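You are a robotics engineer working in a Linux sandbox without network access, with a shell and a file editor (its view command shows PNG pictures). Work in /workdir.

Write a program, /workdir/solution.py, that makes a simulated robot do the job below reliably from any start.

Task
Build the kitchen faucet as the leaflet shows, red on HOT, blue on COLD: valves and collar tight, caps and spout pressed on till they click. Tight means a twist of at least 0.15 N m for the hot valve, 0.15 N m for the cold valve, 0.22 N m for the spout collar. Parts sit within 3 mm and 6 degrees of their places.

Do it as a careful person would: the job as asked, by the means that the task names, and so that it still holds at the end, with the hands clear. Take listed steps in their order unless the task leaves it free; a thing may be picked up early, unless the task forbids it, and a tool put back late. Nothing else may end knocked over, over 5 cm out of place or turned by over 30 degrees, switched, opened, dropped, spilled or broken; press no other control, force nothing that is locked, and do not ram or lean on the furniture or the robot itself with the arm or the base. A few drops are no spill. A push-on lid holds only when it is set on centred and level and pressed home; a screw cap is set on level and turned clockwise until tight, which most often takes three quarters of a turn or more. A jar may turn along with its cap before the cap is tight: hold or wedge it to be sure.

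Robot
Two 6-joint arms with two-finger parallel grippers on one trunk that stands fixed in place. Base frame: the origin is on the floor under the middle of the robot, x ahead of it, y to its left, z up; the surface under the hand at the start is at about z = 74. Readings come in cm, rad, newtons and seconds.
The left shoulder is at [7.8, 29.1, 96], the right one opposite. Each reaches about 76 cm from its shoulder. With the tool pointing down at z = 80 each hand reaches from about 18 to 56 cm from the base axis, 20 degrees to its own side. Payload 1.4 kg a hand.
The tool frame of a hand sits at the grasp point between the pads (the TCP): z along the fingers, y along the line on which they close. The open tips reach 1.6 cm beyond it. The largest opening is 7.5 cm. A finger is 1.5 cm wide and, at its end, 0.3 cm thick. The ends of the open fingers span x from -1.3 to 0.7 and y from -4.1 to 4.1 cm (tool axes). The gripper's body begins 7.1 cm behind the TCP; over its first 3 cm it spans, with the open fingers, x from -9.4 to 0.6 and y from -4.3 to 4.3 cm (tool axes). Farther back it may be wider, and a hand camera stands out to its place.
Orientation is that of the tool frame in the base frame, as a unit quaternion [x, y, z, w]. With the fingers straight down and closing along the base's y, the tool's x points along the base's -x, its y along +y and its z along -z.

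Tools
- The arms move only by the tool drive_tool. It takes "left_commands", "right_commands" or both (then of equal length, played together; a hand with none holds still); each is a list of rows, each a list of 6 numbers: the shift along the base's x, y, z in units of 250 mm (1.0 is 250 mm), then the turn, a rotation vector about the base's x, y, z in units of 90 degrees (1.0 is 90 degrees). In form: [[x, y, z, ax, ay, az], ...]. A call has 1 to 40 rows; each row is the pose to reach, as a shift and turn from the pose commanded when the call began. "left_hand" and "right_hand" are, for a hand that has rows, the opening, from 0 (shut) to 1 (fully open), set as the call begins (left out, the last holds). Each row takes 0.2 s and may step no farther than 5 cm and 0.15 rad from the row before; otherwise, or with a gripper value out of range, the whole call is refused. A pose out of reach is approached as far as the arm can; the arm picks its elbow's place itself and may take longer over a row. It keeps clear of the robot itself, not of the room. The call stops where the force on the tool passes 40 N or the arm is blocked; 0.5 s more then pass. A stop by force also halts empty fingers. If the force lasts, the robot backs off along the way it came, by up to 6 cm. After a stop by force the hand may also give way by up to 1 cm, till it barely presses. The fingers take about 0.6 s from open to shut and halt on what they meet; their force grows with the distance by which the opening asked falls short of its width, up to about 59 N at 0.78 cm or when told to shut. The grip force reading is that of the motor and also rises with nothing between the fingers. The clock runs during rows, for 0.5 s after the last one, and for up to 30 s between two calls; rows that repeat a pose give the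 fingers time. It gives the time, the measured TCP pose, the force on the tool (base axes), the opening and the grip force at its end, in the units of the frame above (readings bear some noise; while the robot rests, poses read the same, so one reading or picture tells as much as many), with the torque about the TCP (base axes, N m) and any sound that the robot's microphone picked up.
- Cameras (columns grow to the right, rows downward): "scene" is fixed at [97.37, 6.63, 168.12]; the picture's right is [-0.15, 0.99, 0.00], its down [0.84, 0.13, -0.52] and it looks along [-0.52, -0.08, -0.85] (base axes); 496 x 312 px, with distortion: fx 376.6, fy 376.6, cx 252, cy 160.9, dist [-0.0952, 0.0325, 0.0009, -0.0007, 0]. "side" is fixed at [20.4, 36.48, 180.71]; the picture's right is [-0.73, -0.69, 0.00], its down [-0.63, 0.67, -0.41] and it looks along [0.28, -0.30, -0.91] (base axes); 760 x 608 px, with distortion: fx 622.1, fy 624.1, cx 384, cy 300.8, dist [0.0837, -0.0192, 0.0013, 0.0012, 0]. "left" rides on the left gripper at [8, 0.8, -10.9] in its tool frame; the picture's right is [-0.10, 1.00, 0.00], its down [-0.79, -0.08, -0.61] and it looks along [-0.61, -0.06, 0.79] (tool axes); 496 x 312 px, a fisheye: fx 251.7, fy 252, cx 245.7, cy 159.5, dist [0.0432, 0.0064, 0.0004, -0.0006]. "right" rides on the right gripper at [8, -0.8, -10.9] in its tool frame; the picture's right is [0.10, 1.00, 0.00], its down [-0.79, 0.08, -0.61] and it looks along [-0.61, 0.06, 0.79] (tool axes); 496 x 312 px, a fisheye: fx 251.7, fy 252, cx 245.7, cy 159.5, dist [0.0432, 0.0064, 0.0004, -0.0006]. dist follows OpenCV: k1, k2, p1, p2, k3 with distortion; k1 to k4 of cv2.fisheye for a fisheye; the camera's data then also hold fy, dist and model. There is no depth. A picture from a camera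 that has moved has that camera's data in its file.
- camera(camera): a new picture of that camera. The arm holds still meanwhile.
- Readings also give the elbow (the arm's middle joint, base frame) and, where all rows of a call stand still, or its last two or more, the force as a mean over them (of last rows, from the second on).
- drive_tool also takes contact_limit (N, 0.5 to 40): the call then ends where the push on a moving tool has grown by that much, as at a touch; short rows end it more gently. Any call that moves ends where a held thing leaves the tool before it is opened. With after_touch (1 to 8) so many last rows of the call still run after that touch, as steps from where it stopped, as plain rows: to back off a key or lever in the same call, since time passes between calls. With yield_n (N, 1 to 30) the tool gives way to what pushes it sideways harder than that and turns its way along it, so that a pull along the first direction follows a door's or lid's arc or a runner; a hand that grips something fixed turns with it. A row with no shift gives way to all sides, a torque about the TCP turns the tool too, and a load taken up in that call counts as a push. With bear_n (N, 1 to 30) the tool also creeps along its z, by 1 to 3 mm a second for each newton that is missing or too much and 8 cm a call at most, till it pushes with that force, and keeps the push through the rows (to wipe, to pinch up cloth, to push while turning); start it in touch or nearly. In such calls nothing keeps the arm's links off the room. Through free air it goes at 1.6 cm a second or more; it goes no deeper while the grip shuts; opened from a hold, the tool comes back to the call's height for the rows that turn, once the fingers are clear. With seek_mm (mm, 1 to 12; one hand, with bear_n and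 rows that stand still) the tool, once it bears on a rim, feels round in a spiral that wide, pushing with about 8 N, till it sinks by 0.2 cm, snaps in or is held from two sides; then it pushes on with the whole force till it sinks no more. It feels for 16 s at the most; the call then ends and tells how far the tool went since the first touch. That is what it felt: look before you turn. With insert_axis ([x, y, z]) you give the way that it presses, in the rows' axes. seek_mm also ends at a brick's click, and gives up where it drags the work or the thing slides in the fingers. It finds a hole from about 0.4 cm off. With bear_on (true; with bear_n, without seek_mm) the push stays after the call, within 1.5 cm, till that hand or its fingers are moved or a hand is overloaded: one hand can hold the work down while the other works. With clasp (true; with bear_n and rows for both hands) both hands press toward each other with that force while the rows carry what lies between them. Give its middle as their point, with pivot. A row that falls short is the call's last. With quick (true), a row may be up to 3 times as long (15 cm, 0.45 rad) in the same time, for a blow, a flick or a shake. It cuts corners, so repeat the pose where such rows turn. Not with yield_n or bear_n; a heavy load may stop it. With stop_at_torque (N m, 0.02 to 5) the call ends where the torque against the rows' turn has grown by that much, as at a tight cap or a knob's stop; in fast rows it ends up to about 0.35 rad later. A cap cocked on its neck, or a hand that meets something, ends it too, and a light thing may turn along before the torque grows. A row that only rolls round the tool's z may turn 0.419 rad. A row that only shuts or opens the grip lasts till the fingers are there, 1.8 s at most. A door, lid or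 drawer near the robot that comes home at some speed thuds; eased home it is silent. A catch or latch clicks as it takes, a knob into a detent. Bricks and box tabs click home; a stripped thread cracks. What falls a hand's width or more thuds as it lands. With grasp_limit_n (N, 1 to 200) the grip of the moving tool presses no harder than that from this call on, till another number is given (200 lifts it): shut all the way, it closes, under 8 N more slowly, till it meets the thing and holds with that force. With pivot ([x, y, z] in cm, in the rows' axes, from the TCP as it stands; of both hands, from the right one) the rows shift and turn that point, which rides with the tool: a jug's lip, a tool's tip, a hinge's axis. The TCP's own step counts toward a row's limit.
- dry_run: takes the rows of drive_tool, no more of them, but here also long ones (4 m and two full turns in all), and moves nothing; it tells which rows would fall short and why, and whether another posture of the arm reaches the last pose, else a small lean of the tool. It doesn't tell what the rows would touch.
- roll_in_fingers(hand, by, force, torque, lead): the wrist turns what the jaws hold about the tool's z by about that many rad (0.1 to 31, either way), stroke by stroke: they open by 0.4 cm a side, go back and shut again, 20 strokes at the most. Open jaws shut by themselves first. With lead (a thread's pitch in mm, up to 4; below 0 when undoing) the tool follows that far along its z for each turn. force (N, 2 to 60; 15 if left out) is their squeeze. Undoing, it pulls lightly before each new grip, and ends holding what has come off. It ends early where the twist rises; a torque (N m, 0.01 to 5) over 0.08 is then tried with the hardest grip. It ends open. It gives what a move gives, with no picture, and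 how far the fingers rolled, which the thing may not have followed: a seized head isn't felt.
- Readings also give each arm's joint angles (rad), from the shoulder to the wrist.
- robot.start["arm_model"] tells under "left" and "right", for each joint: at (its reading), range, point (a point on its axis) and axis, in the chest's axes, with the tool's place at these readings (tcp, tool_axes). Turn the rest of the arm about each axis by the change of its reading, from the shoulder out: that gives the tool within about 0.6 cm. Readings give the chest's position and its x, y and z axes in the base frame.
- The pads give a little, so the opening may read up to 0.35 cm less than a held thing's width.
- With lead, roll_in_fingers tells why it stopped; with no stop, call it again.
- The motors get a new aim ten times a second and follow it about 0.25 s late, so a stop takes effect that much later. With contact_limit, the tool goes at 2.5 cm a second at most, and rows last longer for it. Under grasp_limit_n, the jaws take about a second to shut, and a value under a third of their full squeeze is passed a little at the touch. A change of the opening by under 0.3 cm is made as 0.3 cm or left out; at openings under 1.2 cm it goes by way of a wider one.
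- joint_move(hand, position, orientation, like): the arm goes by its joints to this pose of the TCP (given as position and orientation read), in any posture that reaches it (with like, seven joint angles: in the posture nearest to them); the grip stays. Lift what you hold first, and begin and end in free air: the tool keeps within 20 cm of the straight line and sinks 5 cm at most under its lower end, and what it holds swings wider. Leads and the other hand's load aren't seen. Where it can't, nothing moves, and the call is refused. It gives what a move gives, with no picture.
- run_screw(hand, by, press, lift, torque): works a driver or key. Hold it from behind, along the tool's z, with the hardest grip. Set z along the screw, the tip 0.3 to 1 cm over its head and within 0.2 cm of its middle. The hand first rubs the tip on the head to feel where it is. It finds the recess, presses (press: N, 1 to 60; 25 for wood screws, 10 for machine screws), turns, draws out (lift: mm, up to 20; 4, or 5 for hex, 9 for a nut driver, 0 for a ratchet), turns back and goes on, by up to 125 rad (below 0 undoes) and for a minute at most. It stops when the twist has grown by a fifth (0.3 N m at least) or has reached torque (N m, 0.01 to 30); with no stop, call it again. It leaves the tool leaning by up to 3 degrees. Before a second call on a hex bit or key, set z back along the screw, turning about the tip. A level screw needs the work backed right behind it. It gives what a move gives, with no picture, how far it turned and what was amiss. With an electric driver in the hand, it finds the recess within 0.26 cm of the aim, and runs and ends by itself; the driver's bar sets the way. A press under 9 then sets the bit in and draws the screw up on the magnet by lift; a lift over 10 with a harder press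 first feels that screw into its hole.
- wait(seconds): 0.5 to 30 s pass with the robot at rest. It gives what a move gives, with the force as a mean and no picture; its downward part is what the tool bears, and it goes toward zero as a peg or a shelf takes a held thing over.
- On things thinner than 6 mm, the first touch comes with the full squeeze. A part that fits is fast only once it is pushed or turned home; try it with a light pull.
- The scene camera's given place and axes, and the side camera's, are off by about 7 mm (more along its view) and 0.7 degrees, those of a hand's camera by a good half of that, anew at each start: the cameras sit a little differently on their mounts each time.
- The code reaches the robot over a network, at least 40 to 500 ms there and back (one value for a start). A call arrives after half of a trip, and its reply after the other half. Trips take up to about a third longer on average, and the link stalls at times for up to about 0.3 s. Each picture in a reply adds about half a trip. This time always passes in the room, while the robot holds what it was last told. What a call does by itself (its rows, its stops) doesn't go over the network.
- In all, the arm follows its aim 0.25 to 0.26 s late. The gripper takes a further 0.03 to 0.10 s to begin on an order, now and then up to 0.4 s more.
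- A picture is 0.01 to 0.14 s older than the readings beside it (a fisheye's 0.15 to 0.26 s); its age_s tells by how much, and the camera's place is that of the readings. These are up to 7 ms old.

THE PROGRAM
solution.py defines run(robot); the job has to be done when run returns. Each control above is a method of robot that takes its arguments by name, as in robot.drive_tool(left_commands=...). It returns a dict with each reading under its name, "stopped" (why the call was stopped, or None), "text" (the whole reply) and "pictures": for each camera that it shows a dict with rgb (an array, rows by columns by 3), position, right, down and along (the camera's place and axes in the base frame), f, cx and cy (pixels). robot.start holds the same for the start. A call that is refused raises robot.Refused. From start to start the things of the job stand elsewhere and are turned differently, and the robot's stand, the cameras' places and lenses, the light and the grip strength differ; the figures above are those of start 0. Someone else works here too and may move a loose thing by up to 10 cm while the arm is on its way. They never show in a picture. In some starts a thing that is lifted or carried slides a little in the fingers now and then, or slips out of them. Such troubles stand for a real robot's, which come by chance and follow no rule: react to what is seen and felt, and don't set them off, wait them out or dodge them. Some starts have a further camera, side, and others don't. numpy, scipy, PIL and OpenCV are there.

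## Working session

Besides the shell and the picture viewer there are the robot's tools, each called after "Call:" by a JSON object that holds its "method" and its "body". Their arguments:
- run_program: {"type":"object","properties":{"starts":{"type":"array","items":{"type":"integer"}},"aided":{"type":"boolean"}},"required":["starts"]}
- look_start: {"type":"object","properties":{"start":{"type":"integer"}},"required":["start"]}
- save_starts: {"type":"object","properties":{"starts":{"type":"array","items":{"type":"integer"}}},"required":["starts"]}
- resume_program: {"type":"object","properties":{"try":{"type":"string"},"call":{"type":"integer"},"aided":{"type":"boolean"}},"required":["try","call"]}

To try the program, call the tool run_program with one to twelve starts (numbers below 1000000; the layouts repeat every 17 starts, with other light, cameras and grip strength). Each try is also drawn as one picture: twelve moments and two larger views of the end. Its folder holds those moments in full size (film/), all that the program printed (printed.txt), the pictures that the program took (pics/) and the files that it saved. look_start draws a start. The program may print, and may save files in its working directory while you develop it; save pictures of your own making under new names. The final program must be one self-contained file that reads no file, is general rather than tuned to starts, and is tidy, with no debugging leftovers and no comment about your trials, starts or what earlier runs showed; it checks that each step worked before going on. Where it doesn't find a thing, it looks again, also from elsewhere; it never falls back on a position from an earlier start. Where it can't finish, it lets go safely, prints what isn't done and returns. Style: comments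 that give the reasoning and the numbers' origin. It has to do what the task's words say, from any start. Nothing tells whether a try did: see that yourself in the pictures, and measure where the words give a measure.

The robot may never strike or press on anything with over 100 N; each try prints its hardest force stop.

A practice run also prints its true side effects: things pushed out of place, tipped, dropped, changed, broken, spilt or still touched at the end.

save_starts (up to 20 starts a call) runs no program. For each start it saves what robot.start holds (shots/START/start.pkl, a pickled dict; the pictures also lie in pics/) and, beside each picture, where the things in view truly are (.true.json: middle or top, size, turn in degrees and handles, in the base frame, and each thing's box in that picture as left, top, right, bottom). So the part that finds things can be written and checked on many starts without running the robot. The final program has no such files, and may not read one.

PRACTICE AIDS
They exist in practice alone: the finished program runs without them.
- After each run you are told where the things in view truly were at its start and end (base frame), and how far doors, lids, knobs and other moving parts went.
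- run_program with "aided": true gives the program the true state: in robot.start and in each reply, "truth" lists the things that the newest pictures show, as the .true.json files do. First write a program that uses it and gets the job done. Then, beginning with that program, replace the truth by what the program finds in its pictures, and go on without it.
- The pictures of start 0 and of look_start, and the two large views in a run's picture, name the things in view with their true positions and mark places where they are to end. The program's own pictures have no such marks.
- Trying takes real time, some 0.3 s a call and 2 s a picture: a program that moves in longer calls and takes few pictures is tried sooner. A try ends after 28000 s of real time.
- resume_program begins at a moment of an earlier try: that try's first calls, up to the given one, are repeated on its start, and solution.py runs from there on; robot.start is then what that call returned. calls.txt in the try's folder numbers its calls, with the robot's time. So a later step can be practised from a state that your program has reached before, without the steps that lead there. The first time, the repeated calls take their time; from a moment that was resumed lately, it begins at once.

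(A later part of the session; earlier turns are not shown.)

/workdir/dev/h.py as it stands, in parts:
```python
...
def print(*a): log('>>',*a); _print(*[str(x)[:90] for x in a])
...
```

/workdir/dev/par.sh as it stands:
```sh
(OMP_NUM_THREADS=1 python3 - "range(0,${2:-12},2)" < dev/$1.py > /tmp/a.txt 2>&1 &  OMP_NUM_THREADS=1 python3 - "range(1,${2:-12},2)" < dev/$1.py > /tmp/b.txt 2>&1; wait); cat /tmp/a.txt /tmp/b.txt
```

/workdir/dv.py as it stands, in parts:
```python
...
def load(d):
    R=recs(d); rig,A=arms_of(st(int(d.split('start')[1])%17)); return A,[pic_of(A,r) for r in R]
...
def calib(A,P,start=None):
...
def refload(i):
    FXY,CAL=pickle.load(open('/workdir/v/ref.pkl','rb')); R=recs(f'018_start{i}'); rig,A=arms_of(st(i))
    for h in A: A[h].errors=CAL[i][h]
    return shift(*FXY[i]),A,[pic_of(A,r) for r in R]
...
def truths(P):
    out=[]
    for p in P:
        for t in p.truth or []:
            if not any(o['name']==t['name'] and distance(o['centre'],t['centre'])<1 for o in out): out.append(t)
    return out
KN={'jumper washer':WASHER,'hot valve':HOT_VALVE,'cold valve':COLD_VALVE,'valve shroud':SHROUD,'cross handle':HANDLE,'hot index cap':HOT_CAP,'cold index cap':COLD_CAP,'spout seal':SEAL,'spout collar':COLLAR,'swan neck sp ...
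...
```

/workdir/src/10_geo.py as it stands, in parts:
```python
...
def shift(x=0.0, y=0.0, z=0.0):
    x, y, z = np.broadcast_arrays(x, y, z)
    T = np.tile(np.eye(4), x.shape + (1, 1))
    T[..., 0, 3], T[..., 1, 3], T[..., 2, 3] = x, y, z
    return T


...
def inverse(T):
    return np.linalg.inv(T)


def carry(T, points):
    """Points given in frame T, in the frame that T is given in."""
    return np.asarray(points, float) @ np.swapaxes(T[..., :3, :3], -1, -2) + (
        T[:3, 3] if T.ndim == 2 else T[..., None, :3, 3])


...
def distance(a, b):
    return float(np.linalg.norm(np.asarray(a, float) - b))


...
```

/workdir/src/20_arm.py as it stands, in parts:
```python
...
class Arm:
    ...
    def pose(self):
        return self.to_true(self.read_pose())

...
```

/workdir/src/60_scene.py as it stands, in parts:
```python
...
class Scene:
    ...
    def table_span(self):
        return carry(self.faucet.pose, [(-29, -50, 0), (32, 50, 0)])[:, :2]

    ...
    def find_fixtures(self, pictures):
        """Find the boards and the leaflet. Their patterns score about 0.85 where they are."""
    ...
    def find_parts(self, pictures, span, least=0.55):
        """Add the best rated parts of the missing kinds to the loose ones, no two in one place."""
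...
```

```bash
cd /workdir && nproc && free -g && cat > dev/t6.py <<'E'
from dv import *
FXY=pickle.load(open('v/ref.pkl','rb'))[0]
for i in eval(sys.argv[1]):
    A,P=load(f'018_start{i}'); P=[p for p in P if p.tag!='narrow']; TT=truths(P); t0=time.time(); S,mis=calib(A,P); t1=time.time()
    S.find_fixtures(P); S.find_parts(P,S.table_span()); L=S.loose; t2=time.time()
    def report():
        G=shift(*FXY[i])@inverse(S.faucet.pose); line=''
        for t in TT:
            if t['name'] not in KN: continue
            c=[q for q in L if q.shape is KN[t['name']]]; q=min(c,key=lambda q:distance(carry(G,q.middle),t['centre'])) if c else None
            d=distance(carry(G,q.middle),t['centre']) if q else 99; dt=np.degrees(math.acos(np.clip(q.pose[2,2],-1,1)))-t['tilt'] if q else 0
            line+=f"{KN[t['name']].name[:6]} "+(f"{q.rating:.2f}/{d:.1f}"+(f'/T{dt:.0f}' if abs(dt)>6 else '') if d<2 else 'MISSING')+' '
        print('  ',line,len(L))
    print(i,len(mis),np.median(mis).round(1),'t',round(t1-t0),round(t2-t1)); report()
E
(sh dev/par.sh t6 > /tmp/t6.out 2>&1 &); cat src/60_scene.py src/70_crew.py
```

```text
2
               total        used        free      shared  buff/cache   available
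Mem:               3           0           3           0           0           3
Swap:              0           0           0


# ------------------------------------------------------------------ the scene

# The faucet is screwed to the table, so the table's edges, the walls at its left and back and
# the counter at its right, with the groceries on that, are measured from it.
TABLE_TOP = block(shift(7.0), 34.5, 48.5, 70.0, TABLE)
SURROUNDINGS = [block(shift(y=69.5), 80, 20, 0, 200), block(shift(63.0), 20, 80, 0, 200),
                block(shift(y=-69.5), 80, 20, 0, 92), block(shift(y=-77.0), 80, 20, 0, 112)]
FAUCET_STEPS = [block(np.eye(4), 5, 15, TABLE, BLOCK_TOP), DECK]
FAUCET_PIPES = [drum(pipe.pose, pipe.corners[1, 0], DECK_TOP, pipe.corners[:, 1].max()) for pipe in PIPES]
FAUCET_BRACKETS = block(np.eye(4), 1.3, 17.6, TABLE, 75.0)
BOARD_TOP = 75.0
SOCKET = shift(6.4, -3.0)
SPOUT_BOARD = [block(np.eye(4), 10, 7.5, TABLE, BOARD_TOP), drum(SOCKET, 1.5, BOARD_TOP, 77.2),
               block(shift(-5.8, 4.3), 2.3, 1.5, BOARD_TOP, 75.6)]
VALVE_BOARD = [block(np.eye(4), 4, 7, TABLE, BOARD_TOP)] + [drum(shift(y=y), 0.3, BOARD_TOP, 76.4) for y in (-3.5, 3.5)]
# The leaflet is an A3 sheet that leans back from its lower edge.
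LEAFLET_LEAN = math.radians(27)
LEAFLET = Solid(shift(z=TABLE) @ spin(Y, LEAFLET_LEAN) @ shift(4.0, 0, 14.85), (4.0, 21.0, 14.85))
UNDER_LEAFLET = block(shift(15.0), 15, 21, 0, 1)
LEAFLET_PATTERN = np.concatenate(
    [patch(0, 20.5, TABLE + up, TOP, -0.25, at=(up * math.tan(LEAFLET_LEAN) + 0.3, 0)) for up in (0.5, 2.0, 4.0, 8.0)]
    + [patch(0.75, 20.5, TABLE, TOP, 0.7, at=(-1.25, 0))]
    + [patch(0.5, 0.75, TABLE + 0.5, TOP, 0.15, at=(0.5, y)) for y in (-22.25, 22.25)])
HALF_TURN = np.radians(np.arange(-90, 90, 3))


def over(solids, places, margin=0.0):
    """Which places (x, y) lie over or under one of the solids, or within margin of that."""
    points = np.concatenate([places[..., :2], 0 * places[..., :1]], -1)
    result = np.zeros(places.shape[:-1], bool)
    for solid in solids:
        result |= Solid(solid.pose, (*solid.half[:2], 1000), solid.is_round).gap(points) < margin
    return result


def board_pattern(board):
    half_x, half_y = board[0].half[:2]
    return np.r_[patch(half_x - 0.25, half_y - 0.25, BOARD_TOP, WOOD, 1.0),
                 patch(half_x + 1.5, half_y + 1.5, BOARD_TOP, WOOD, -0.8, hole=(half_x + 0.4, half_y + 0.4))]


def facing_side(fit, radius, heights):
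    """Pixels of the side that a round part turns to the fit's camera, a row for each height."""
    facing = heading(carry(inverse(fit.pose), place_of(fit.picture.pose))) + np.linspace(-0.9, 0.9, 21)
    side = np.stack(np.broadcast_arrays(radius * np.cos(facing), radius * np.sin(facing), np.c_[heights]), -1)
    return fit.picture.project(carry(fit.pose, side))


def band_colour(valve):
    """How red (above 0) or blue (below 0) the pictures of its fits show a valve's band."""
    shares = [sample(fit.picture.materials, facing_side(fit, 0.97, [2.85, 3.05, 3.25])).reshape(-1, PALE + 1) for fit in valve.fits]
    better_half = np.sort(shares, 1)[:, 32:].mean((0, 1))
    return better_half[RED] - better_half[BLUE]


def evidence(part):
    """What speaks for a fitted part against the same part end over end: the edges that were
    found, less half of those that are usual. A collar also has to be rough at its knurled foot,
    and is less likely to have landed on its head."""
    total = sum(fit.count * (fit.support - part.shape.usual / 2) for fit in part.fits)
    for fit in part.fits if part.shape is COLLAR else []:
        light = np.log(sample(fit.picture.smooth, facing_side(fit, 1.65, np.arange(0.3, 4.55, 0.1))).mean(-1) + 20)
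        rough = np.abs(light[2:] - light[:-2]) + 0.005
        total += 12 * (math.log(rough[:16].mean() / rough[-16:].mean()) - (part.pose[2, 2] < -0.8))
    return total


class Scene:
    """Where the faucet, the boards, the leaflet and the parts are."""

    def __init__(self, faucet_pose):
        self.faucet, self.hot_is_left = Thing(FAUCET, faucet_pose), True
        self.spout_board = self.valve_board = self.leaflet = None
        self.loose, self.built = [], []
        self.lost = []       # parts that have gone from where they were last known to be
        self.phantoms = []   # parts that a closer look didn't bear out

    def find_hot_side(self, pictures):
        """A red band round its foot marks the HOT seat, a blue one the COLD."""
        ring = np.array([(1.65 * math.cos(angle), 1.65 * math.sin(angle), z)
                         for angle in np.arange(0, 6.2, 0.3) for z in (78.5, 78.7, 78.9)])
        redness = 0
        for picture, side in itertools.product(pictures, (1, -1)):
            shares = sample(picture.materials, picture.project(carry(self.faucet.pose @ shift(y=side * SEAT_Y), ring))).sum(0)
            redness += side * (shares[RED] - shares[BLUE])
        self.hot_is_left = redness >= 0

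    def front(self):
        """The faucet's frame, turned so that HOT is toward y and the spout toward -x."""
        return self.faucet.pose @ spin(Z, 0.0 if self.hot_is_left else math.pi)

    def whole(self):
        """The faucet with the parts that are built in."""
        parts = [Thing(part.shape, inverse(self.faucet.pose) @ part.pose) for part in self.built]
        return Thing(Shape(FAUCET.pieces + parts, FAUCET.middle, FAUCET.size), self.faucet.pose)

    def missing(self):
        """The kinds of the parts that are neither built in nor known to be somewhere."""
        return list((Counter(PARTS) - Counter(part.shape for part in self.loose + self.built)).elements())

    def rested(self, part):
        """The part tilted into its nearest rest, unless it leans on something."""
        axis = part.pose[:3, 2]
        lean = min((math.acos(rest[2, 2]) - math.acos(np.clip(axis[2], -1, 1)) for rest in part.shape.rests), key=abs)
        if abs(lean) < 0.15 and part.shape is not SPOUT and np.ptp(self.ground(carry(part.pose, part.shape.body))) == 0:
            part.pose = frame(part.middle, lean * unit(np.cross(UP, axis))) @ shift(*-part.middle) @ part.pose
        return part

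    def on_faucet(self, solids):
        return placed(self.faucet.pose, solids)

    def fixtures(self):
        return (self.on_faucet(FAUCET_STEPS + FAUCET_PIPES + [FAUCET_BRACKETS] + SURROUNDINGS) + placed(self.leaflet, [LEAFLET])
                + placed(self.spout_board, SPOUT_BOARD) + placed(self.valve_board, VALVE_BOARD))

    def hiding(self):
        """The larger things that a part may be hidden behind."""
        return (self.on_faucet(FAUCET_STEPS + FAUCET_PIPES) + placed(self.leaflet, [LEAFLET])
                + placed(self.spout_board, SPOUT_BOARD[1:2]) + [PLATFORM] + self.built)

    def trust(self, eye, points):
        """Hidden points tell nothing; those seen against anything but the table or a board, little."""
        ground = eye + (points - eye) * ((eye[2] - TABLE) / (eye[2] - points[:, 2:]))
        calm = over(self.on_faucet([TABLE_TOP]), ground, -0.5) & ~hidden(eye, ground, self.hiding())
        trust = np.ones(len(points))
        trust[~calm] = 0.15 * ~hidden(eye, points[~calm], self.hiding())
        return trust

    def ground(self, places):
        """The height of what a part would rest on at these places."""
        height = np.full(places.shape[:-1], TABLE)
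        for solid in (placed(self.spout_board, SPOUT_BOARD[:1]) + placed(self.valve_board, VALVE_BOARD[:1])
                      + self.on_faucet(FAUCET_STEPS)):
            height[over([solid], places)] = solid.pose[2, 3] + solid.half[2]
        return height

    def table_span(self):
        return carry(self.faucet.pose, [(-29, -50, 0), (32, 50, 0)])[:, :2]

    def free_table(self, pictures):
        """An overview of the table, and which of its places a board or the leaflet may be at."""
        steps = self.on_faucet(FAUCET_STEPS)
        view = Overview(pictures, *self.table_span(), trust=lambda eye, points: ~hidden(eye, points, steps))
        return view, over(self.on_faucet([TABLE_TOP]), view.grid, -3) & ~over(steps, view.grid, 3)

    def find_spout_board(self, view, free):
        board = view.best(board_pattern(SPOUT_BOARD), HALF_TURN, free, 0.55)
        self.spout_board = self.spout_board if board is None else board

    def find_fixtures(self, pictures):
        """Find the boards and the leaflet. Their patterns score about 0.85 where they are."""
        view, free = self.free_table(pictures)
        self.find_spout_board(view, free)
        free &= ~over(placed(self.spout_board, SPOUT_BOARD), view.grid, 3)
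        self.valve_board = view.best(board_pattern(VALVE_BOARD), HALF_TURN, free, 0.5)
        free &= over(self.on_faucet([block(shift(26.0), 20, 50, 0, 1)]), view.grid)
        self.leaflet = view.best(LEAFLET_PATTERN, HALF_TURN / 2, free, 0.6)

    def guesses(self, pictures, kinds, span, most):
        """Parts at rest in the places whose colours suit each kind best."""
        view = Overview(pictures, *span, ground=self.ground, trust=self.trust)
        anywhere = (over(self.on_faucet([TABLE_TOP]), view.grid, 0.5) & ~over(self.on_faucet(FAUCET_PIPES), view.grid, 0.5)
                    ) * np.where(over(self.on_faucet([DECK, FAUCET_BRACKETS]), view.grid, 1.0), 0.5, 1.0)
        guesses = []
        for kind in dict.fromkeys(kinds):
            # The leaflet's edge looks like chrome, but no part's middle comes that close to it.
            odds = anywhere * ~over(placed(self.leaflet, [UNDER_LEAFLET]), view.grid, 0.4 * np.ptp(kind.body[:, 1]))
            for rest in kind.rests[:len(kind.rests) - kind.reversible]:
                pattern, yaws = kind.pattern(rest), kind.yaws(rest)
                scores = np.array([view.match(pattern, yaw) for yaw in yaws]) * odds
                best = scores.max(0)
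                peaks = np.argwhere((best == ndimage.maximum_filter(best, 17)) & (best > 0.08))
                for i, j in sorted(peaks.tolist(), key=lambda peak: -best[tuple(peak)])[:most]:
                    place = shift(*view.grid[i, j], view.ground[i, j]) @ spin(Z, yaws[scores[:, i, j].argmax()])
                    guesses.append(Thing(kind, place @ rest))
        if SPOUT in kinds and self.spout_board is not None:     # its chrome hardly shows, but its socket is known
            guesses += [Thing(SPOUT, self.spout_board @ spin(Z, yaw) @ raised(SOCKET, BOARD_TOP)) for yaw in (0, math.pi)]
        return guesses

    def examined(self, guess, pictures):
        """The guess as the three pictures that show it best make it out, with a rating of about
        1 if it is right and under 0.6 if it is wrong."""
        kind, hiding = guess.shape, self.hiding()
        points = carry(guess.pose, kind.body[::len(kind.body) // 40])
        worth = [(sample(p.free, p.project(points)) * ~hidden(place_of(p.pose), points, hiding)).mean() ** 2
                 / distance(place_of(p.pose), guess.middle) for p in pictures]
        pictures = [pictures[k] for k in np.argsort(worth)[::-1][:3] if worth[k] > 0.4 * max(worth)]
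        shifts, turns = (0.6, 0.6, 0.15), (0.03, 0.03, 0.15)
        ends = [end.located(pictures, spread_of(shifts, turns), hiding) for end in [guess, guess.flipped()][:1 + kind.reversible]
                if pictures and end.fit(pictures[0], shifts, turns, hiding).support > 0.45 * kind.usual]
        if not ends:
            return guess
        part = max(ends, key=evidence)
        if np.ptp(self.ground(points)) > 0 and part.support > 0.3 * kind.usual:      # it may lean on a step
            leaning = part.located(pictures, spread_of(0.4, 0.2), hiding)
            part = leaning if leaning.support > 1.05 * part.support else part
        part.rating = part.support / kind.usual
        if kind in (HOT_VALVE, COLD_VALVE) and part.fits:
            part.rating *= ramp(band_colour(part) * (1 if kind is HOT_VALVE else -1), -0.05, 0.08)
        part.rating *= 0.8 ** sum(other.shape is kind and distance(other.middle, part.middle) < 2.5 for other in self.phantoms)
        return self.rested(part)

    def find_parts(self, pictures, span, least=0.55):
        """Add the best rated parts of the missing kinds to the loose ones, no two in one place."""
        parts = [self.examined(guess, pictures) for guess in self.guesses(pictures, self.missing(), span, 6)]
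        for part in sorted(parts, key=lambda part: -part.rating):
            if part.rating > least and part.shape in self.missing() and not any(overlap(part, other) for other in self.built):
                rivals = [other for other in self.loose if overlap(part, other)]
                if all(other.shape is not part.shape and other.rating < part.rating for other in rivals):
                    self.loose = [other for other in self.loose if other not in rivals] + [part]
        self.lost = [part for part in self.lost if part.shape in self.missing()]


def overlap(one, two):
    """Whether two parts would fill the same room."""
    return any(b.contains(carry(a.pose, a.shape.body[::7])).mean() > 0.08 for a, b in ((one, two), (two, one))) \
        or distance(one.middle, two.middle) < 1.2


# ------------------------------------------------------------------ moving and looking

def parked(arm):
    """A pose high at the arm's own side, out of the other arm's way."""
    return shift(25.0, 33.0 * arm.side, 103.0) @ pointing(0, 0.15)


class Crew:
    """Both arms in the room: it moves them clear of everything known, and looks with their cameras."""

    def __init__(self, robot):
        self.rig = Rig(robot)
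        self.arms = [Arm(self.rig, name) for name in SIDES]
        self.scene = None
        self.unseen = []         # room to stay out of until it has been looked at

    def other(self, arm):
        return self.arms[arm is self.arms[0]]

    def things(self):
        """Everything that stands on the table or beside it."""
        if self.scene is None:
            return self.unseen + TRUNK
        return self.unseen + TRUNK + self.scene.fixtures() + solids_of(self.scene.loose + self.scene.built)

    def solids(self, arm, other_parked=False):
        other = self.other(arm)
        table = block(np.eye(4), 200, 200, 0, TABLE)
        held = [] if other.held is None else solids_of([other.holding()])
        return self.things() + [table] + held + arm_solids(other, parked(other) if other_parked else other.pose)

    def insist(self, arrived):
        if not arrived:
            raise Setback(self.rig.readings["stopped"] or "a pose was out of reach")

    def go(self, arm, goal, **how):
        load = None
        if arm.held is not None:
            points = carry(arm.held.pose, HANDLING[arm.held.shape].points[::3])
            load = np.c_[points, np.full(len(points), 0.3)]
        poses, lack = route(arm, arm.pose, goal, self.solids(arm), load)
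        if lack > 2.0:
            raise Setback("no clear way was found")
        if not arm.drive(poses, step=3.6, turn=0.14, rest=1, **how):
            reason = self.rig.readings["stopped"]
            arm.nudge(2.0 * UP, step=1.0)      # off whatever it has met
            raise Setback(reason or "a pose was out of reach")
        # In free air the hand rests near its aim, unless the robot has changed that after a stop.
        if distance(place_of(arm.aim), place_of(arm.read_pose())) > 0.55 and np.linalg.norm(arm.reading("force")) < 8:
            arm.aim = arm.read_pose()
            self.insist(arm.drive(goal))

    def park(self, arm):
        if distance(place_of(arm.pose), place_of(parked(arm))) > 5:
            self.go(arm, parked(arm))

    def look(self, arm):
        self.rig.call("wait", seconds=0.5)      # a picture is a quarter of a second old, and the arm lags as much
        return Picture(arm, self.rig.call("camera", camera=arm.name)["pictures"][arm.name])

    def viewpoint_for(self, arm, points, slant, away, azimuth=0.0, unlike=(), hiding=(), solids=()):
        """The best tool pose to see these points from, and what speaks against it.

        slant, away and azimuth (counted from the arm's own direction to them) are wishes;
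        the view should differ from those of the pictures in unlike."""
        target = np.mean(points, axis=0)
        turns, slants, aways = (v.ravel() for v in np.meshgrid(
            np.arange(-2.0, 2.01, 0.2), np.arange(0, 1.35, 0.11), away * np.array([0.85, 1, 1.25, 1.55])))
        tools = viewpoint(arm, target, heading(target - arm_base(arm.side)) + turns, slants, aways[:, None])
        eyes = place_of(tools @ arm.mount)
        costs = (slants - slant) ** 2 + 0.25 * (turns - azimuth) ** 2 + 4 * np.log(aways / away) ** 2
        for picture in unlike:
            costs += 2 * np.exp(-((unit(eyes - target) - unit(place_of(picture.pose) - target)) ** 2).sum(1) / 0.6 ** 2)
        costs += strain(arm, tools, arm.opening, self.solids(arm) + list(solids), 3.0)
        hiding = list(hiding) + ([] if self.scene is None else self.scene.hiding())
        best = np.argsort(costs)[:150]
        costs[best] += [5 * hidden(eye, points, hiding).mean() for eye in eyes[best]]
        k = best[np.argmin(costs[best])]
        return tools[k], costs[k]

    def look_at(self, arm, points, slant, away, **wishes):
        """A picture of these points, or None if the arm finds no place to take it from."""
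        tool, cost = self.viewpoint_for(arm, np.reshape(points, (-1, 3)), slant, away, **wishes)
        if cost > 12:
            return None
        self.go(arm, tool, **({} if arm.held else {"opening": FULL_OPENING}))
        return self.look(arm)

    def try_looks(self, arm, views):
        """Pictures for a list of look_at's arguments, leaving out those that can't be had."""
        self.park(self.other(arm))
        pictures = []
        for points, slant, away, wishes in views:
            try:
                pictures.append(self.look_at(arm, points, slant, away, **wishes))
            except Setback:
                continue
        return [picture for picture in pictures if picture is not None]

    # -------------------------------------------------------------- the first survey

    def survey(self):
        """Find the faucet, calibrate the arms on it, and find the fixtures and the parts."""
        # Until they are found, the spout (18 cm tall) and the wall at the left may be anywhere.
        self.unseen = [block(shift(60.0), 42, 60, 0, 91), block(shift(y=66.0), 100, 20, 0, 200), block(shift(88.0), 20, 60, 0, 102)]
        pictures = []
        for away, slant in ((33, 0.0), (38, 0.4), (33, 0.8)):
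            for arm in self.arms:
                places = [(24, 32), (42, 34), (60, 34), (62, 6), (44, 6), (25, 4)]
                mine = self.try_looks(arm, [((x, y * arm.side, TABLE), slant, away, {}) for x, y in places])
                find_fingertips(arm, mine)
                pictures += mine
            spotted = spot_faucet(pictures)
            fits = [fit for fit in (Thing(FAUCET, pose).fit(picture, 0.7, 0.05) for picture, pose in spotted) if fit.support > 0.45]
            if len({fit.picture.arm for fit in fits}) == len(self.arms):
                break
        else:
            raise Setback("the faucet wasn't found")
        self.scene = Scene(spotted[0][1])
        self.scene.faucet.fits = fits
        calibrate(self.scene.faucet)
        self.refine(pictures, (0.5,))

        # Views from all round make each joint's error show. The small parts are under 7 cm tall.
        self.unseen = [block(self.scene.faucet.pose, 40, 50, 0, 81)] + (
            self.unseen[:1] if self.scene.spout_board is None else [block(self.scene.spout_board, 11, 9, 0, 93)])
        views = [(0, -1.2, 0.5, 27), (6, -0.6, 0.2, 24), (-6, 0, 0.8, 26), (8, 0, 0.3, 20),
                 (6, 0.6, 0.7, 22), (0, 1.2, 0.3, 26), (3, 0.9, 0.1, 22), (0, -0.3, 0.5, 21)]
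        for arm in self.arms[::-1]:
            pictures += self.try_looks(arm, [(carry(self.scene.faucet.pose, (0, y * arm.side, 79)), slant, away,
                                              {"azimuth": azimuth * arm.side}) for y, azimuth, slant, away in views])
        self.refine(pictures, (0.4, 0.25, 0.15))
        self.scene.find_hot_side(pictures)
        self.scene.find_parts(pictures, self.scene.table_span())
        self.unseen = []
        if self.scene.missing():
            self.search(pictures)

    def refine(self, pictures, leeways):
        """Calibrate on the faucet anew, with each of these leeways (cm) for its fits, and find the fixtures."""
        faucet = self.scene.faucet
        for leeway in leeways:
            for picture in pictures:
                picture.reckon()
            fits = [faucet.fit(picture, leeway, leeway / 18) for picture in pictures]
            faucet.fits = [fit for fit in fits if fit.support > 0.45 and fit.count > 80]
            calibrate(faucet)
        for picture in pictures:
            picture.reckon()
        self.scene.find_fixtures(pictures)

    # -------------------------------------------------------------- looking for parts

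    def scan(self, places, pictures, away):
        """Add pictures until each of the places shows well in about two, or is found to be hidden."""
        def worth(picture):
            eye = place_of(picture.pose)
            seen = sample(picture.free, picture.project(places)) * self.scene.trust(eye, places)
            return seen * np.minimum((away / np.linalg.norm(places - eye, axis=1)) ** 3, 1)

        need = 1.5 - sum(worth(picture) for picture in pictures) + np.zeros(len(places))
        near = np.exp(-((places[:, None] - places) ** 2).sum(-1) / 10 ** 2)
        for arm in sorted(self.arms, key=lambda arm: arm.pose[2, 3]):
            mine = places[:, 1] * arm.side >= 0
            while (need[mine] > 0.3).any():
                k = np.argmax(near @ np.maximum(need, 0) * (need > 0.3) * mine)
                earlier = [picture for picture in pictures if worth(picture)[k] > 0.3]
                for picture in self.try_looks(arm, [(places[k], 0.3, 0.85 * away, {"unlike": earlier})]):
                    pictures.append(picture)
                    need -= worth(picture)
                need -= 0.8 * near[k] ** 3

    def search(self, pictures, near=None, reach=14.0, away=30.0):
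        """Look over the table, or only within reach of a place, for the parts that are missing."""
        scene = self.scene
        places = carry(scene.faucet.pose, [(x, y, TABLE) for x in np.arange(-25, 24, 4.0) for y in np.arange(-46, 47, 4.0)])
        places[:, 2] = scene.ground(places) + 0.8
        wanted = ~over(placed(scene.leaflet, [UNDER_LEAFLET]), places)
        span = scene.table_span()
        if near is not None:
            wanted &= np.linalg.norm(places[:, :2] - near[:2], axis=1) < reach
            span = near[:2] - reach - 4, near[:2] + reach + 4
        # A missing part may stand anywhere on the table, a lost one also where it was or 10 cm from there.
        self.unseen = [block(scene.faucet.pose, 40, 50, 0, 81)] + [
            drum(shift(*part.middle[:2]), part.shape.size + 10, 0, carry(part.pose, part.shape.body)[:, 2].max())
            for part in scene.lost]
        if SPOUT in scene.missing() and scene.spout_board is not None:
            self.unseen.append(block(scene.spout_board, 11, 9, 0, 93))
        try:
            self.scan(places[wanted], pictures, away)
        finally:
            self.unseen = []
        if SPOUT in scene.missing():
            scene.find_spout_board(*scene.free_table(pictures))
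        scene.find_parts(pictures, span, 0.55 if near is None else 0.72)      # a poor find nearby mustn't end the search

    def inspect(self, part, arm):
        """The loose part as close pictures of this arm show it, and those pictures."""
        kind, pictures, scene = part.shape, [], self.scene
        points = carry(part.pose, HANDLING[kind].points[::len(HANDLING[kind].points) // 8])
        scene.loose.remove(part)
        others = list(scene.loose)
        scene.loose.append(part)
        for azimuth in (-0.5, 0.5, 0.0):
            wishes = {"azimuth": azimuth * arm.side, "unlike": pictures}
            pictures += self.try_looks(arm, [(points, 1.0 if kind is SPOUT else 0.45, 17 + 1.3 * kind.size, wishes)])
            if len(pictures) > 1:
                span = part.middle[:2] - kind.size - 4, part.middle[:2] + kind.size + 4
                found = [scene.examined(guess, pictures) for guess in [Thing(kind, part.pose)] + scene.guesses(pictures, [kind], span, 2)]
                seen = max(found, key=lambda seen: seen.rating * (not any(overlap(seen, other) for other in others + scene.built)))
                if seen.rating > 0.65:
                    scene.loose[-1] = seen
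                    return seen, pictures
        scene.lost.append(scene.loose.pop())
        if not np.all(scene.ground(points) == TABLE):      # the faucet's chrome can feign a part
            scene.phantoms.append(part)
        raise Setback(f"the {kind.name} isn't where it was")
```

```bash
cd /workdir && cat src/75_hands.py src/85_job.py
```

```text
# ------------------------------------------------------------------ taking and putting

class Hands(Crew):
    """Takes parts, sets them down and feels for what they meet."""

    def __init__(self, robot):
        super().__init__(robot)
        self.shunned = []        # tool poses at which a part couldn't be taken

    def approach(self, arm, goal):
        """Move gently to the goal; tells whether the hand got there without meeting anything."""
        for _ in range(5):       # friction can feign a touch, so go on while there is headway
            before = place_of(arm.pose)
            if arm.drive(goal, step=1.0, contact_limit=8) or distance(before, place_of(arm.pose)) < 0.15:
                break
        if distance(place_of(arm.pose), place_of(goal)) < 0.8 and arm.settle(goal, 0.1):
            return True
        self.relax(arm)
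        return False

    def sink(self, arm, depth, push, steer=lambda: np.zeros(3), done=lambda: False):
        """Lower the hand in steps of 2 mm by depth, or till it stalls and pushes with that force.

        steer() gives the sideways error to take out on the way."""
        heights, free = [arm.pose[2, 3]], []
        for _ in range(int(depth / 0.2 + push) + 8):
            left = depth - (heights[0] - heights[-1])
            stalled = len(heights) > 2 and heights[-3] - heights[-1] < 0.2
            if left < 0.05 or done() or (stalled and arm.reading("force")[2] - min(np.median(free), 8.0) > push):
                break
            self.insist(arm.nudge(0.6 * steer() - np.clip(left, 0.12, 0.2) * UP, rest=1))
            heights.append(arm.pose[2, 3])
            # While the hand keeps up with its steps, the force that is read is only the joints' friction.
            if len(free) < 2 or heights[-2] - heights[-1] > 0.12 and len(free) < 4:
                free.append(arm.reading("force")[2])

    def press(self, arm, push):
        """Push down till something clicks, with about that force at most. The soft arm would
        swerve and tilt under the load and jam the part, so that is taken out at each step."""
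        start, clicks = arm.pose, self.rig.clicks
        for _ in range(45):
            way, about = place_of(start) - place_of(arm.pose), rotvec_between(arm.pose, start)
            if self.rig.clicks > clicks or arm.reading("force")[2] > push or way[2] > 1.2:
                break
            self.insist(arm.nudge(0.7 * beyond(way * [1, 1, 0], 0.08) - 0.15 * UP, 0.7 * beyond(about, 0.007), rest=1))

    def relax(self, arm):
        """Take the push off: the soft joints would spring as the fingers open."""
        self.insist(arm.drive(arm.pose))

    def take(self, move, part, pictures):
        """Pick the loose part up. The pictures are close ones of the same arm."""
        arm, grip, kind = move.arm, move.grip, part.shape
        back = HANDLING[kind].clear_way(inverse(part.pose) @ move.pick)
        self.go(arm, backed(move.pick, back), opening=grip.opening)

        # A last look shows whether it is still there, and from where it counts most.
        last = self.look(arm)
        seen = self.scene.rested(part.located(pictures[-2:] + [last], spread_of(0.25, (0.02, 0.02, 0.06)), self.scene.hiding()))
        if any(fit.picture is last and fit.count > 25 and fit.support < 0.4 * kind.usual for fit in seen.fits):
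            self.shunned.append(move.pick)
            raise Setback(f"the {kind.name} doesn't show where it should")
        tool = seen.pose @ inverse(part.pose) @ move.pick
        flat = np.ptp(carry(seen.pose, kind.body)[:, 2]) < 0.9
        if not self.approach(arm, raised(tool, 0.4 * flat)):
            self.shunned.append(move.pick)
            self.withdraw(arm, back)
            raise Setback(f"the fingers met something on their way to the {kind.name}")
        if flat:     # a flat thing is only caught with the fingertips right on the ground
            self.sink(arm, 1.2, 2.5, steer=lambda: (place_of(tool) - place_of(arm.pose)) * [1, 1, 0])
            self.relax(arm)
        arm.hold_still(6, opening=0.0)
        if not grip.holds(arm.width):
            self.shunned.append(move.pick)
            self.let_go(arm, grip.opening, back)
            raise Setback(f"the fingers didn't catch the {kind.name}")
        self.scene.loose.remove(part)
        pose = inverse(arm.pose) @ seen.pose
        if not kind.period and abs(pose[1, 2]) < 0.7:      # a round part is taken to lie with its y along the hand's
            pose = pose @ spin(Z, heading(pose[1]) - math.pi / 2)
        arm.held, arm.grip = Thing(kind, centred(pose, grip)), grip
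        self.insist(arm.nudge((3.0 + 1.0 * (kind is SPOUT)) * UP, step=1.0))

    def withdraw(self, arm, way):
        """Draw the fingers back along their length, and a little upward."""
        self.insist(arm.drive(raised(backed(arm.pose, way), 0.6), step=1.5))

    def let_go(self, arm, opening, way):
        self.relax(arm)
        arm.hold_still(2, opening=opening)
        arm.held = None
        if arm.width < opening - 0.6:      # they have run into something, and would wedge against it
            arm.hold_still(1, opening=max(arm.width - 0.3, 0.0))
        self.withdraw(arm, way)

    def set_down(self, arm, put, rest=None):
        """Leave the held part on the table, with the tool at about this pose, to be taken anew.

        Unless it is known in which rest it will end, it is looked for afterwards."""
        kind, opening = arm.held.shape, min(arm.width + 2.0, FULL_OPENING)
        lowest = carry(put @ arm.held.pose, kind.body)[:, 2].min() - 0.05
        above = raised(put, TABLE + 0.9 - lowest)
        self.go(arm, raised(above, 2.5))
        self.approach(arm, above)
        self.sink(arm, 2.0, 3.0)
        part, way = arm.holding(), HANDLING[kind].clear_way(inverse(arm.held.pose))
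        if rest is not None:
            part.pose = turned_like(shift(*(part.middle - carry(rest, kind.middle))[:2]) @ rest, part.pose, 0.0)
        self.relax(arm)
        (self.scene.lost if rest is None else self.scene.loose).append(part)
        self.let_go(arm, opening, way)

    def lay_aside(self, arm):
        """Set the held part down on a free spot, turned about the vertical only."""
        part, puts = arm.holding(), []
        lowest = carry(part.pose, part.shape.body)[:, 2].min()
        tips = carry(arm.pose, hand_shape(arm.side, arm.width + 2.0)[0][:, :3])[:, 2].min()
        for spot, yaw in itertools.product(free_spots(self.scene, self.things()), np.radians(np.arange(-180, 180, 20))):
            puts.append(shift(*spot) @ spin(Z, yaw) @ shift(*-part.middle[:2], -min(lowest, tips - 0.2)) @ arm.pose)
        puts = np.array(puts)
        self.park(self.other(arm))
        costs = strain(arm, np.array([puts, raised(puts, 3.5), backed(puts, 5.0)]), FULL_OPENING, self.solids(arm)).sum(0)
        costs += 0.03 * np.linalg.norm(place_of(puts) - place_of(arm.pose), axis=1) + 0.2 * angle_between(puts, arm.pose)
        self.set_down(arm, puts[costs.argmin()])


def centred(pose, grip):
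    """A part's pose in the tool frame once the shutting fingers have centred it and, if it lay askew, squared it."""
    pad = carry(pose, place_of(grip.place))
    axis = pose[:3, 2] if abs(pose[1, 2]) < 0.7 else pose[:3, 2] * np.sign(pose[1, 2])
    square = unit(axis * ([1, 0, 1] if abs(pose[1, 2]) < 0.7 else [0, 1, 0]))
    return frame(pad * [1, 0, 1], np.cross(axis, square)) @ shift(*-pad) @ pose


# ------------------------------------------------------------------ the job

class Defeat(Exception):
    """The job can't be finished."""


class Job(Fitter):
    """Builds the faucet step by step, and takes a step up anew where it goes wrong."""

    def __init__(self, robot):
        super().__init__(robot)
        self.left = list(STEPS)      # the steps that aren't done yet

    def next_move(self, part, step, for_later=False):
        """The move that brings this loose part nearer to its place."""
        everything = self.scene.loose
        self.scene.loose = [other for other in everything if other is not part]
        solids = {arm: self.solids(arm, other_parked=True) for arm in self.arms}
        spots = free_spots(self.scene, self.things())
        self.scene.loose = everything
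        return Planner(part.shape, self.scene, solids, self.shunned).plan(
            part.pose, self.goal(step, step.release), self.approach_height(step) - step.release, spots, for_later)

    def candidates(self, step):
        """The loose parts for this step, the one farthest to its side first."""
        parts = [part for part in self.scene.loose if part.shape is step.kind]
        return sorted(parts, key=lambda part: -step.side * carry(inverse(self.scene.front()), part.middle)[1])

    def fetch(self, step, for_later=False):
        """Pick up a part for this step; returns the move that it is taken for."""
        for away in (30.0, 24.0, 20.0):
            if not self.candidates(step):
                self.search([], away=away)
        if not self.candidates(step):
            raise Defeat(f"no {step.kind.name} was found")
        part = self.candidates(step)[0]
        move = self.next_move(part, step, for_later)
        arm = move.arm or min(self.arms, key=lambda arm: distance(arm_base(arm.side), part.middle))
        for _ in range(2):       # an arm finds its way best by its own camera
            part, pictures = self.inspect(part, arm)
            move = self.next_move(part, step, for_later)
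            if move.arm in (arm, None):
                break
            arm = move.arm
        if move.cost > 30:
            raise Setback(f"the {step.kind.name} is out of reach")
        self.park(self.other(move.arm))
        self.take(move, part, [picture for picture in pictures if picture.arm is move.arm])
        return move

    def bring_forward(self, step):
        """Move this step's part now if it will be hard to get at once the faucet has grown beside it."""
        scene, earlier = self.scene, STEPS[:STEPS.index(step)]
        parts = self.candidates(step)
        if not parts or not over(scene.on_faucet([block(shift(8.0), 20, 25, 0, 1)]), parts[0].middle[None])[0]:
            return
        self.scene = copy.copy(scene)
        self.scene.built = [Thing(each.kind, self.goal(each, each.seated)) for each in earlier]
        self.scene.loose = [part for part in scene.loose if part.shape in [each.kind for each in STEPS[len(earlier):]]]
        later = self.next_move(parts[0], step).cost
        self.scene = scene
        if later > 8 and self.next_move(parts[0], step, for_later=True).cost < later - 2:
            move = self.fetch(step, for_later=True)
            self.set_down(move.arm, move.put, move.rest)

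    def put_in(self, step):
        for _ in range(4):
            move = self.fetch(step)
            if move.rest is None:
                break
            self.set_down(move.arm, move.put, move.rest)
        else:
            raise Setback(f"the {step.name} couldn't be brought into a good grip")
        arm, opening, clicks = move.arm, move.grip.opening, self.rig.clicks
        self.insert(arm, step, move.put)
        if step.kind is SEAL:
            self.slip_on(arm)
            opening = 2.0       # the inner fingertip opens across the post's top
        part = arm.holding()
        self.scene.lost.append(part)      # until it is seen to sit well
        self.let_go(arm, opening, HANDLING[step.kind].clear_way(inverse(arm.held.pose)))
        goal = Thing(step.kind, turned_like(self.goal(step, step.release if step.twist else step.seated), part.pose, step.period))
        guesses = [part.pose, raised(part.pose, step.entry - part.pose[2, 3])]
        if step.kind is SEAL:      # it may hang on the post's edge, leaning any way
            guesses = [self.goal(step, 79.85) @ spin(Z, yaw) @ spin(Y, 0.5) for yaw in np.arange(6) * math.pi / 3]
        seen, sits = self.check(arm, step, goal, guesses)
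        for _ in range(5):
            if not sits and step.kind is SEAL and seen.rating > 0.45 and distance(seen.middle[:2], goal.middle[:2]) < 1.0:
                seen, sits = self.check(self.ease_down(step, seen), step, goal, guesses)
        if sits and (self.rig.clicks > clicks or not step.push):
            self.scene.lost.remove(part)
            self.scene.built.append(Thing(step.kind, turned_like(goal.pose, seen.pose, step.period)))
            return
        if seen.rating > 0.6:
            self.scene.lost.remove(part)
            self.scene.loose.append(Thing(step.kind, seen.pose))
        raise Setback(f"the {step.name} doesn't sit well")

    def do(self, step):
        if len(self.scene.built) == STEPS.index(step):
            self.put_in(step)
        if step.twist:
            self.screw(step, self.scene.built[-1])
        if step.kind is SPOUT:
            self.square_up(step, self.scene.built[-1])
        self.left.remove(step)

    def recover(self):
        """Empty the hands, and look round the places where parts were lost."""
        for arm in self.arms:
            if arm.held is not None:
                if arm.slipped or arm.width < EMPTY:
                    self.scene.lost.append(arm.holding())
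                    arm.held, arm.slipped = None, False
                    arm.nudge(3.0 * UP, step=1.0)
                else:
                    self.lay_aside(arm)
        while self.scene.lost:
            part = self.scene.lost[0]
            self.search([], near=part.middle, reach=10.0 + part.shape.size)
            self.scene.lost = [other for other in self.scene.lost if other is not part]

    def persist(self, action, *arguments, tries=7):
        for k in range(tries):
            try:
                if k:
                    self.recover()
                return action(*arguments)
            except Setback as setback:
                print(f"Setback: {setback}")
        raise Defeat("it went wrong too often")

    def build(self):
        for step in STEPS:
            self.persist(self.bring_forward, step)
        for step in STEPS:
            self.persist(self.do, step)

    def stand_down(self):
        """Put away what is held, and take the hands clear."""
        for arm in sorted(self.arms, key=lambda arm: arm.held is None):
            with contextlib.suppress(Setback):
                if arm.held is not None:
                    self.lay_aside(arm)
        for arm in self.arms[::-1] + self.arms:      # one may be in the other's way
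            with contextlib.suppress(Setback):
                self.park(arm)


def run(robot):
    job = Job(robot)
    try:
        job.persist(job.survey, tries=2)
        job.build()
    except Defeat as defeat:
        print(f"Giving up: {defeat}")
    job.stand_down()
    print("Not done: " + ", ".join(step.name for step in job.left) if job.left else "The faucet is built.")
```

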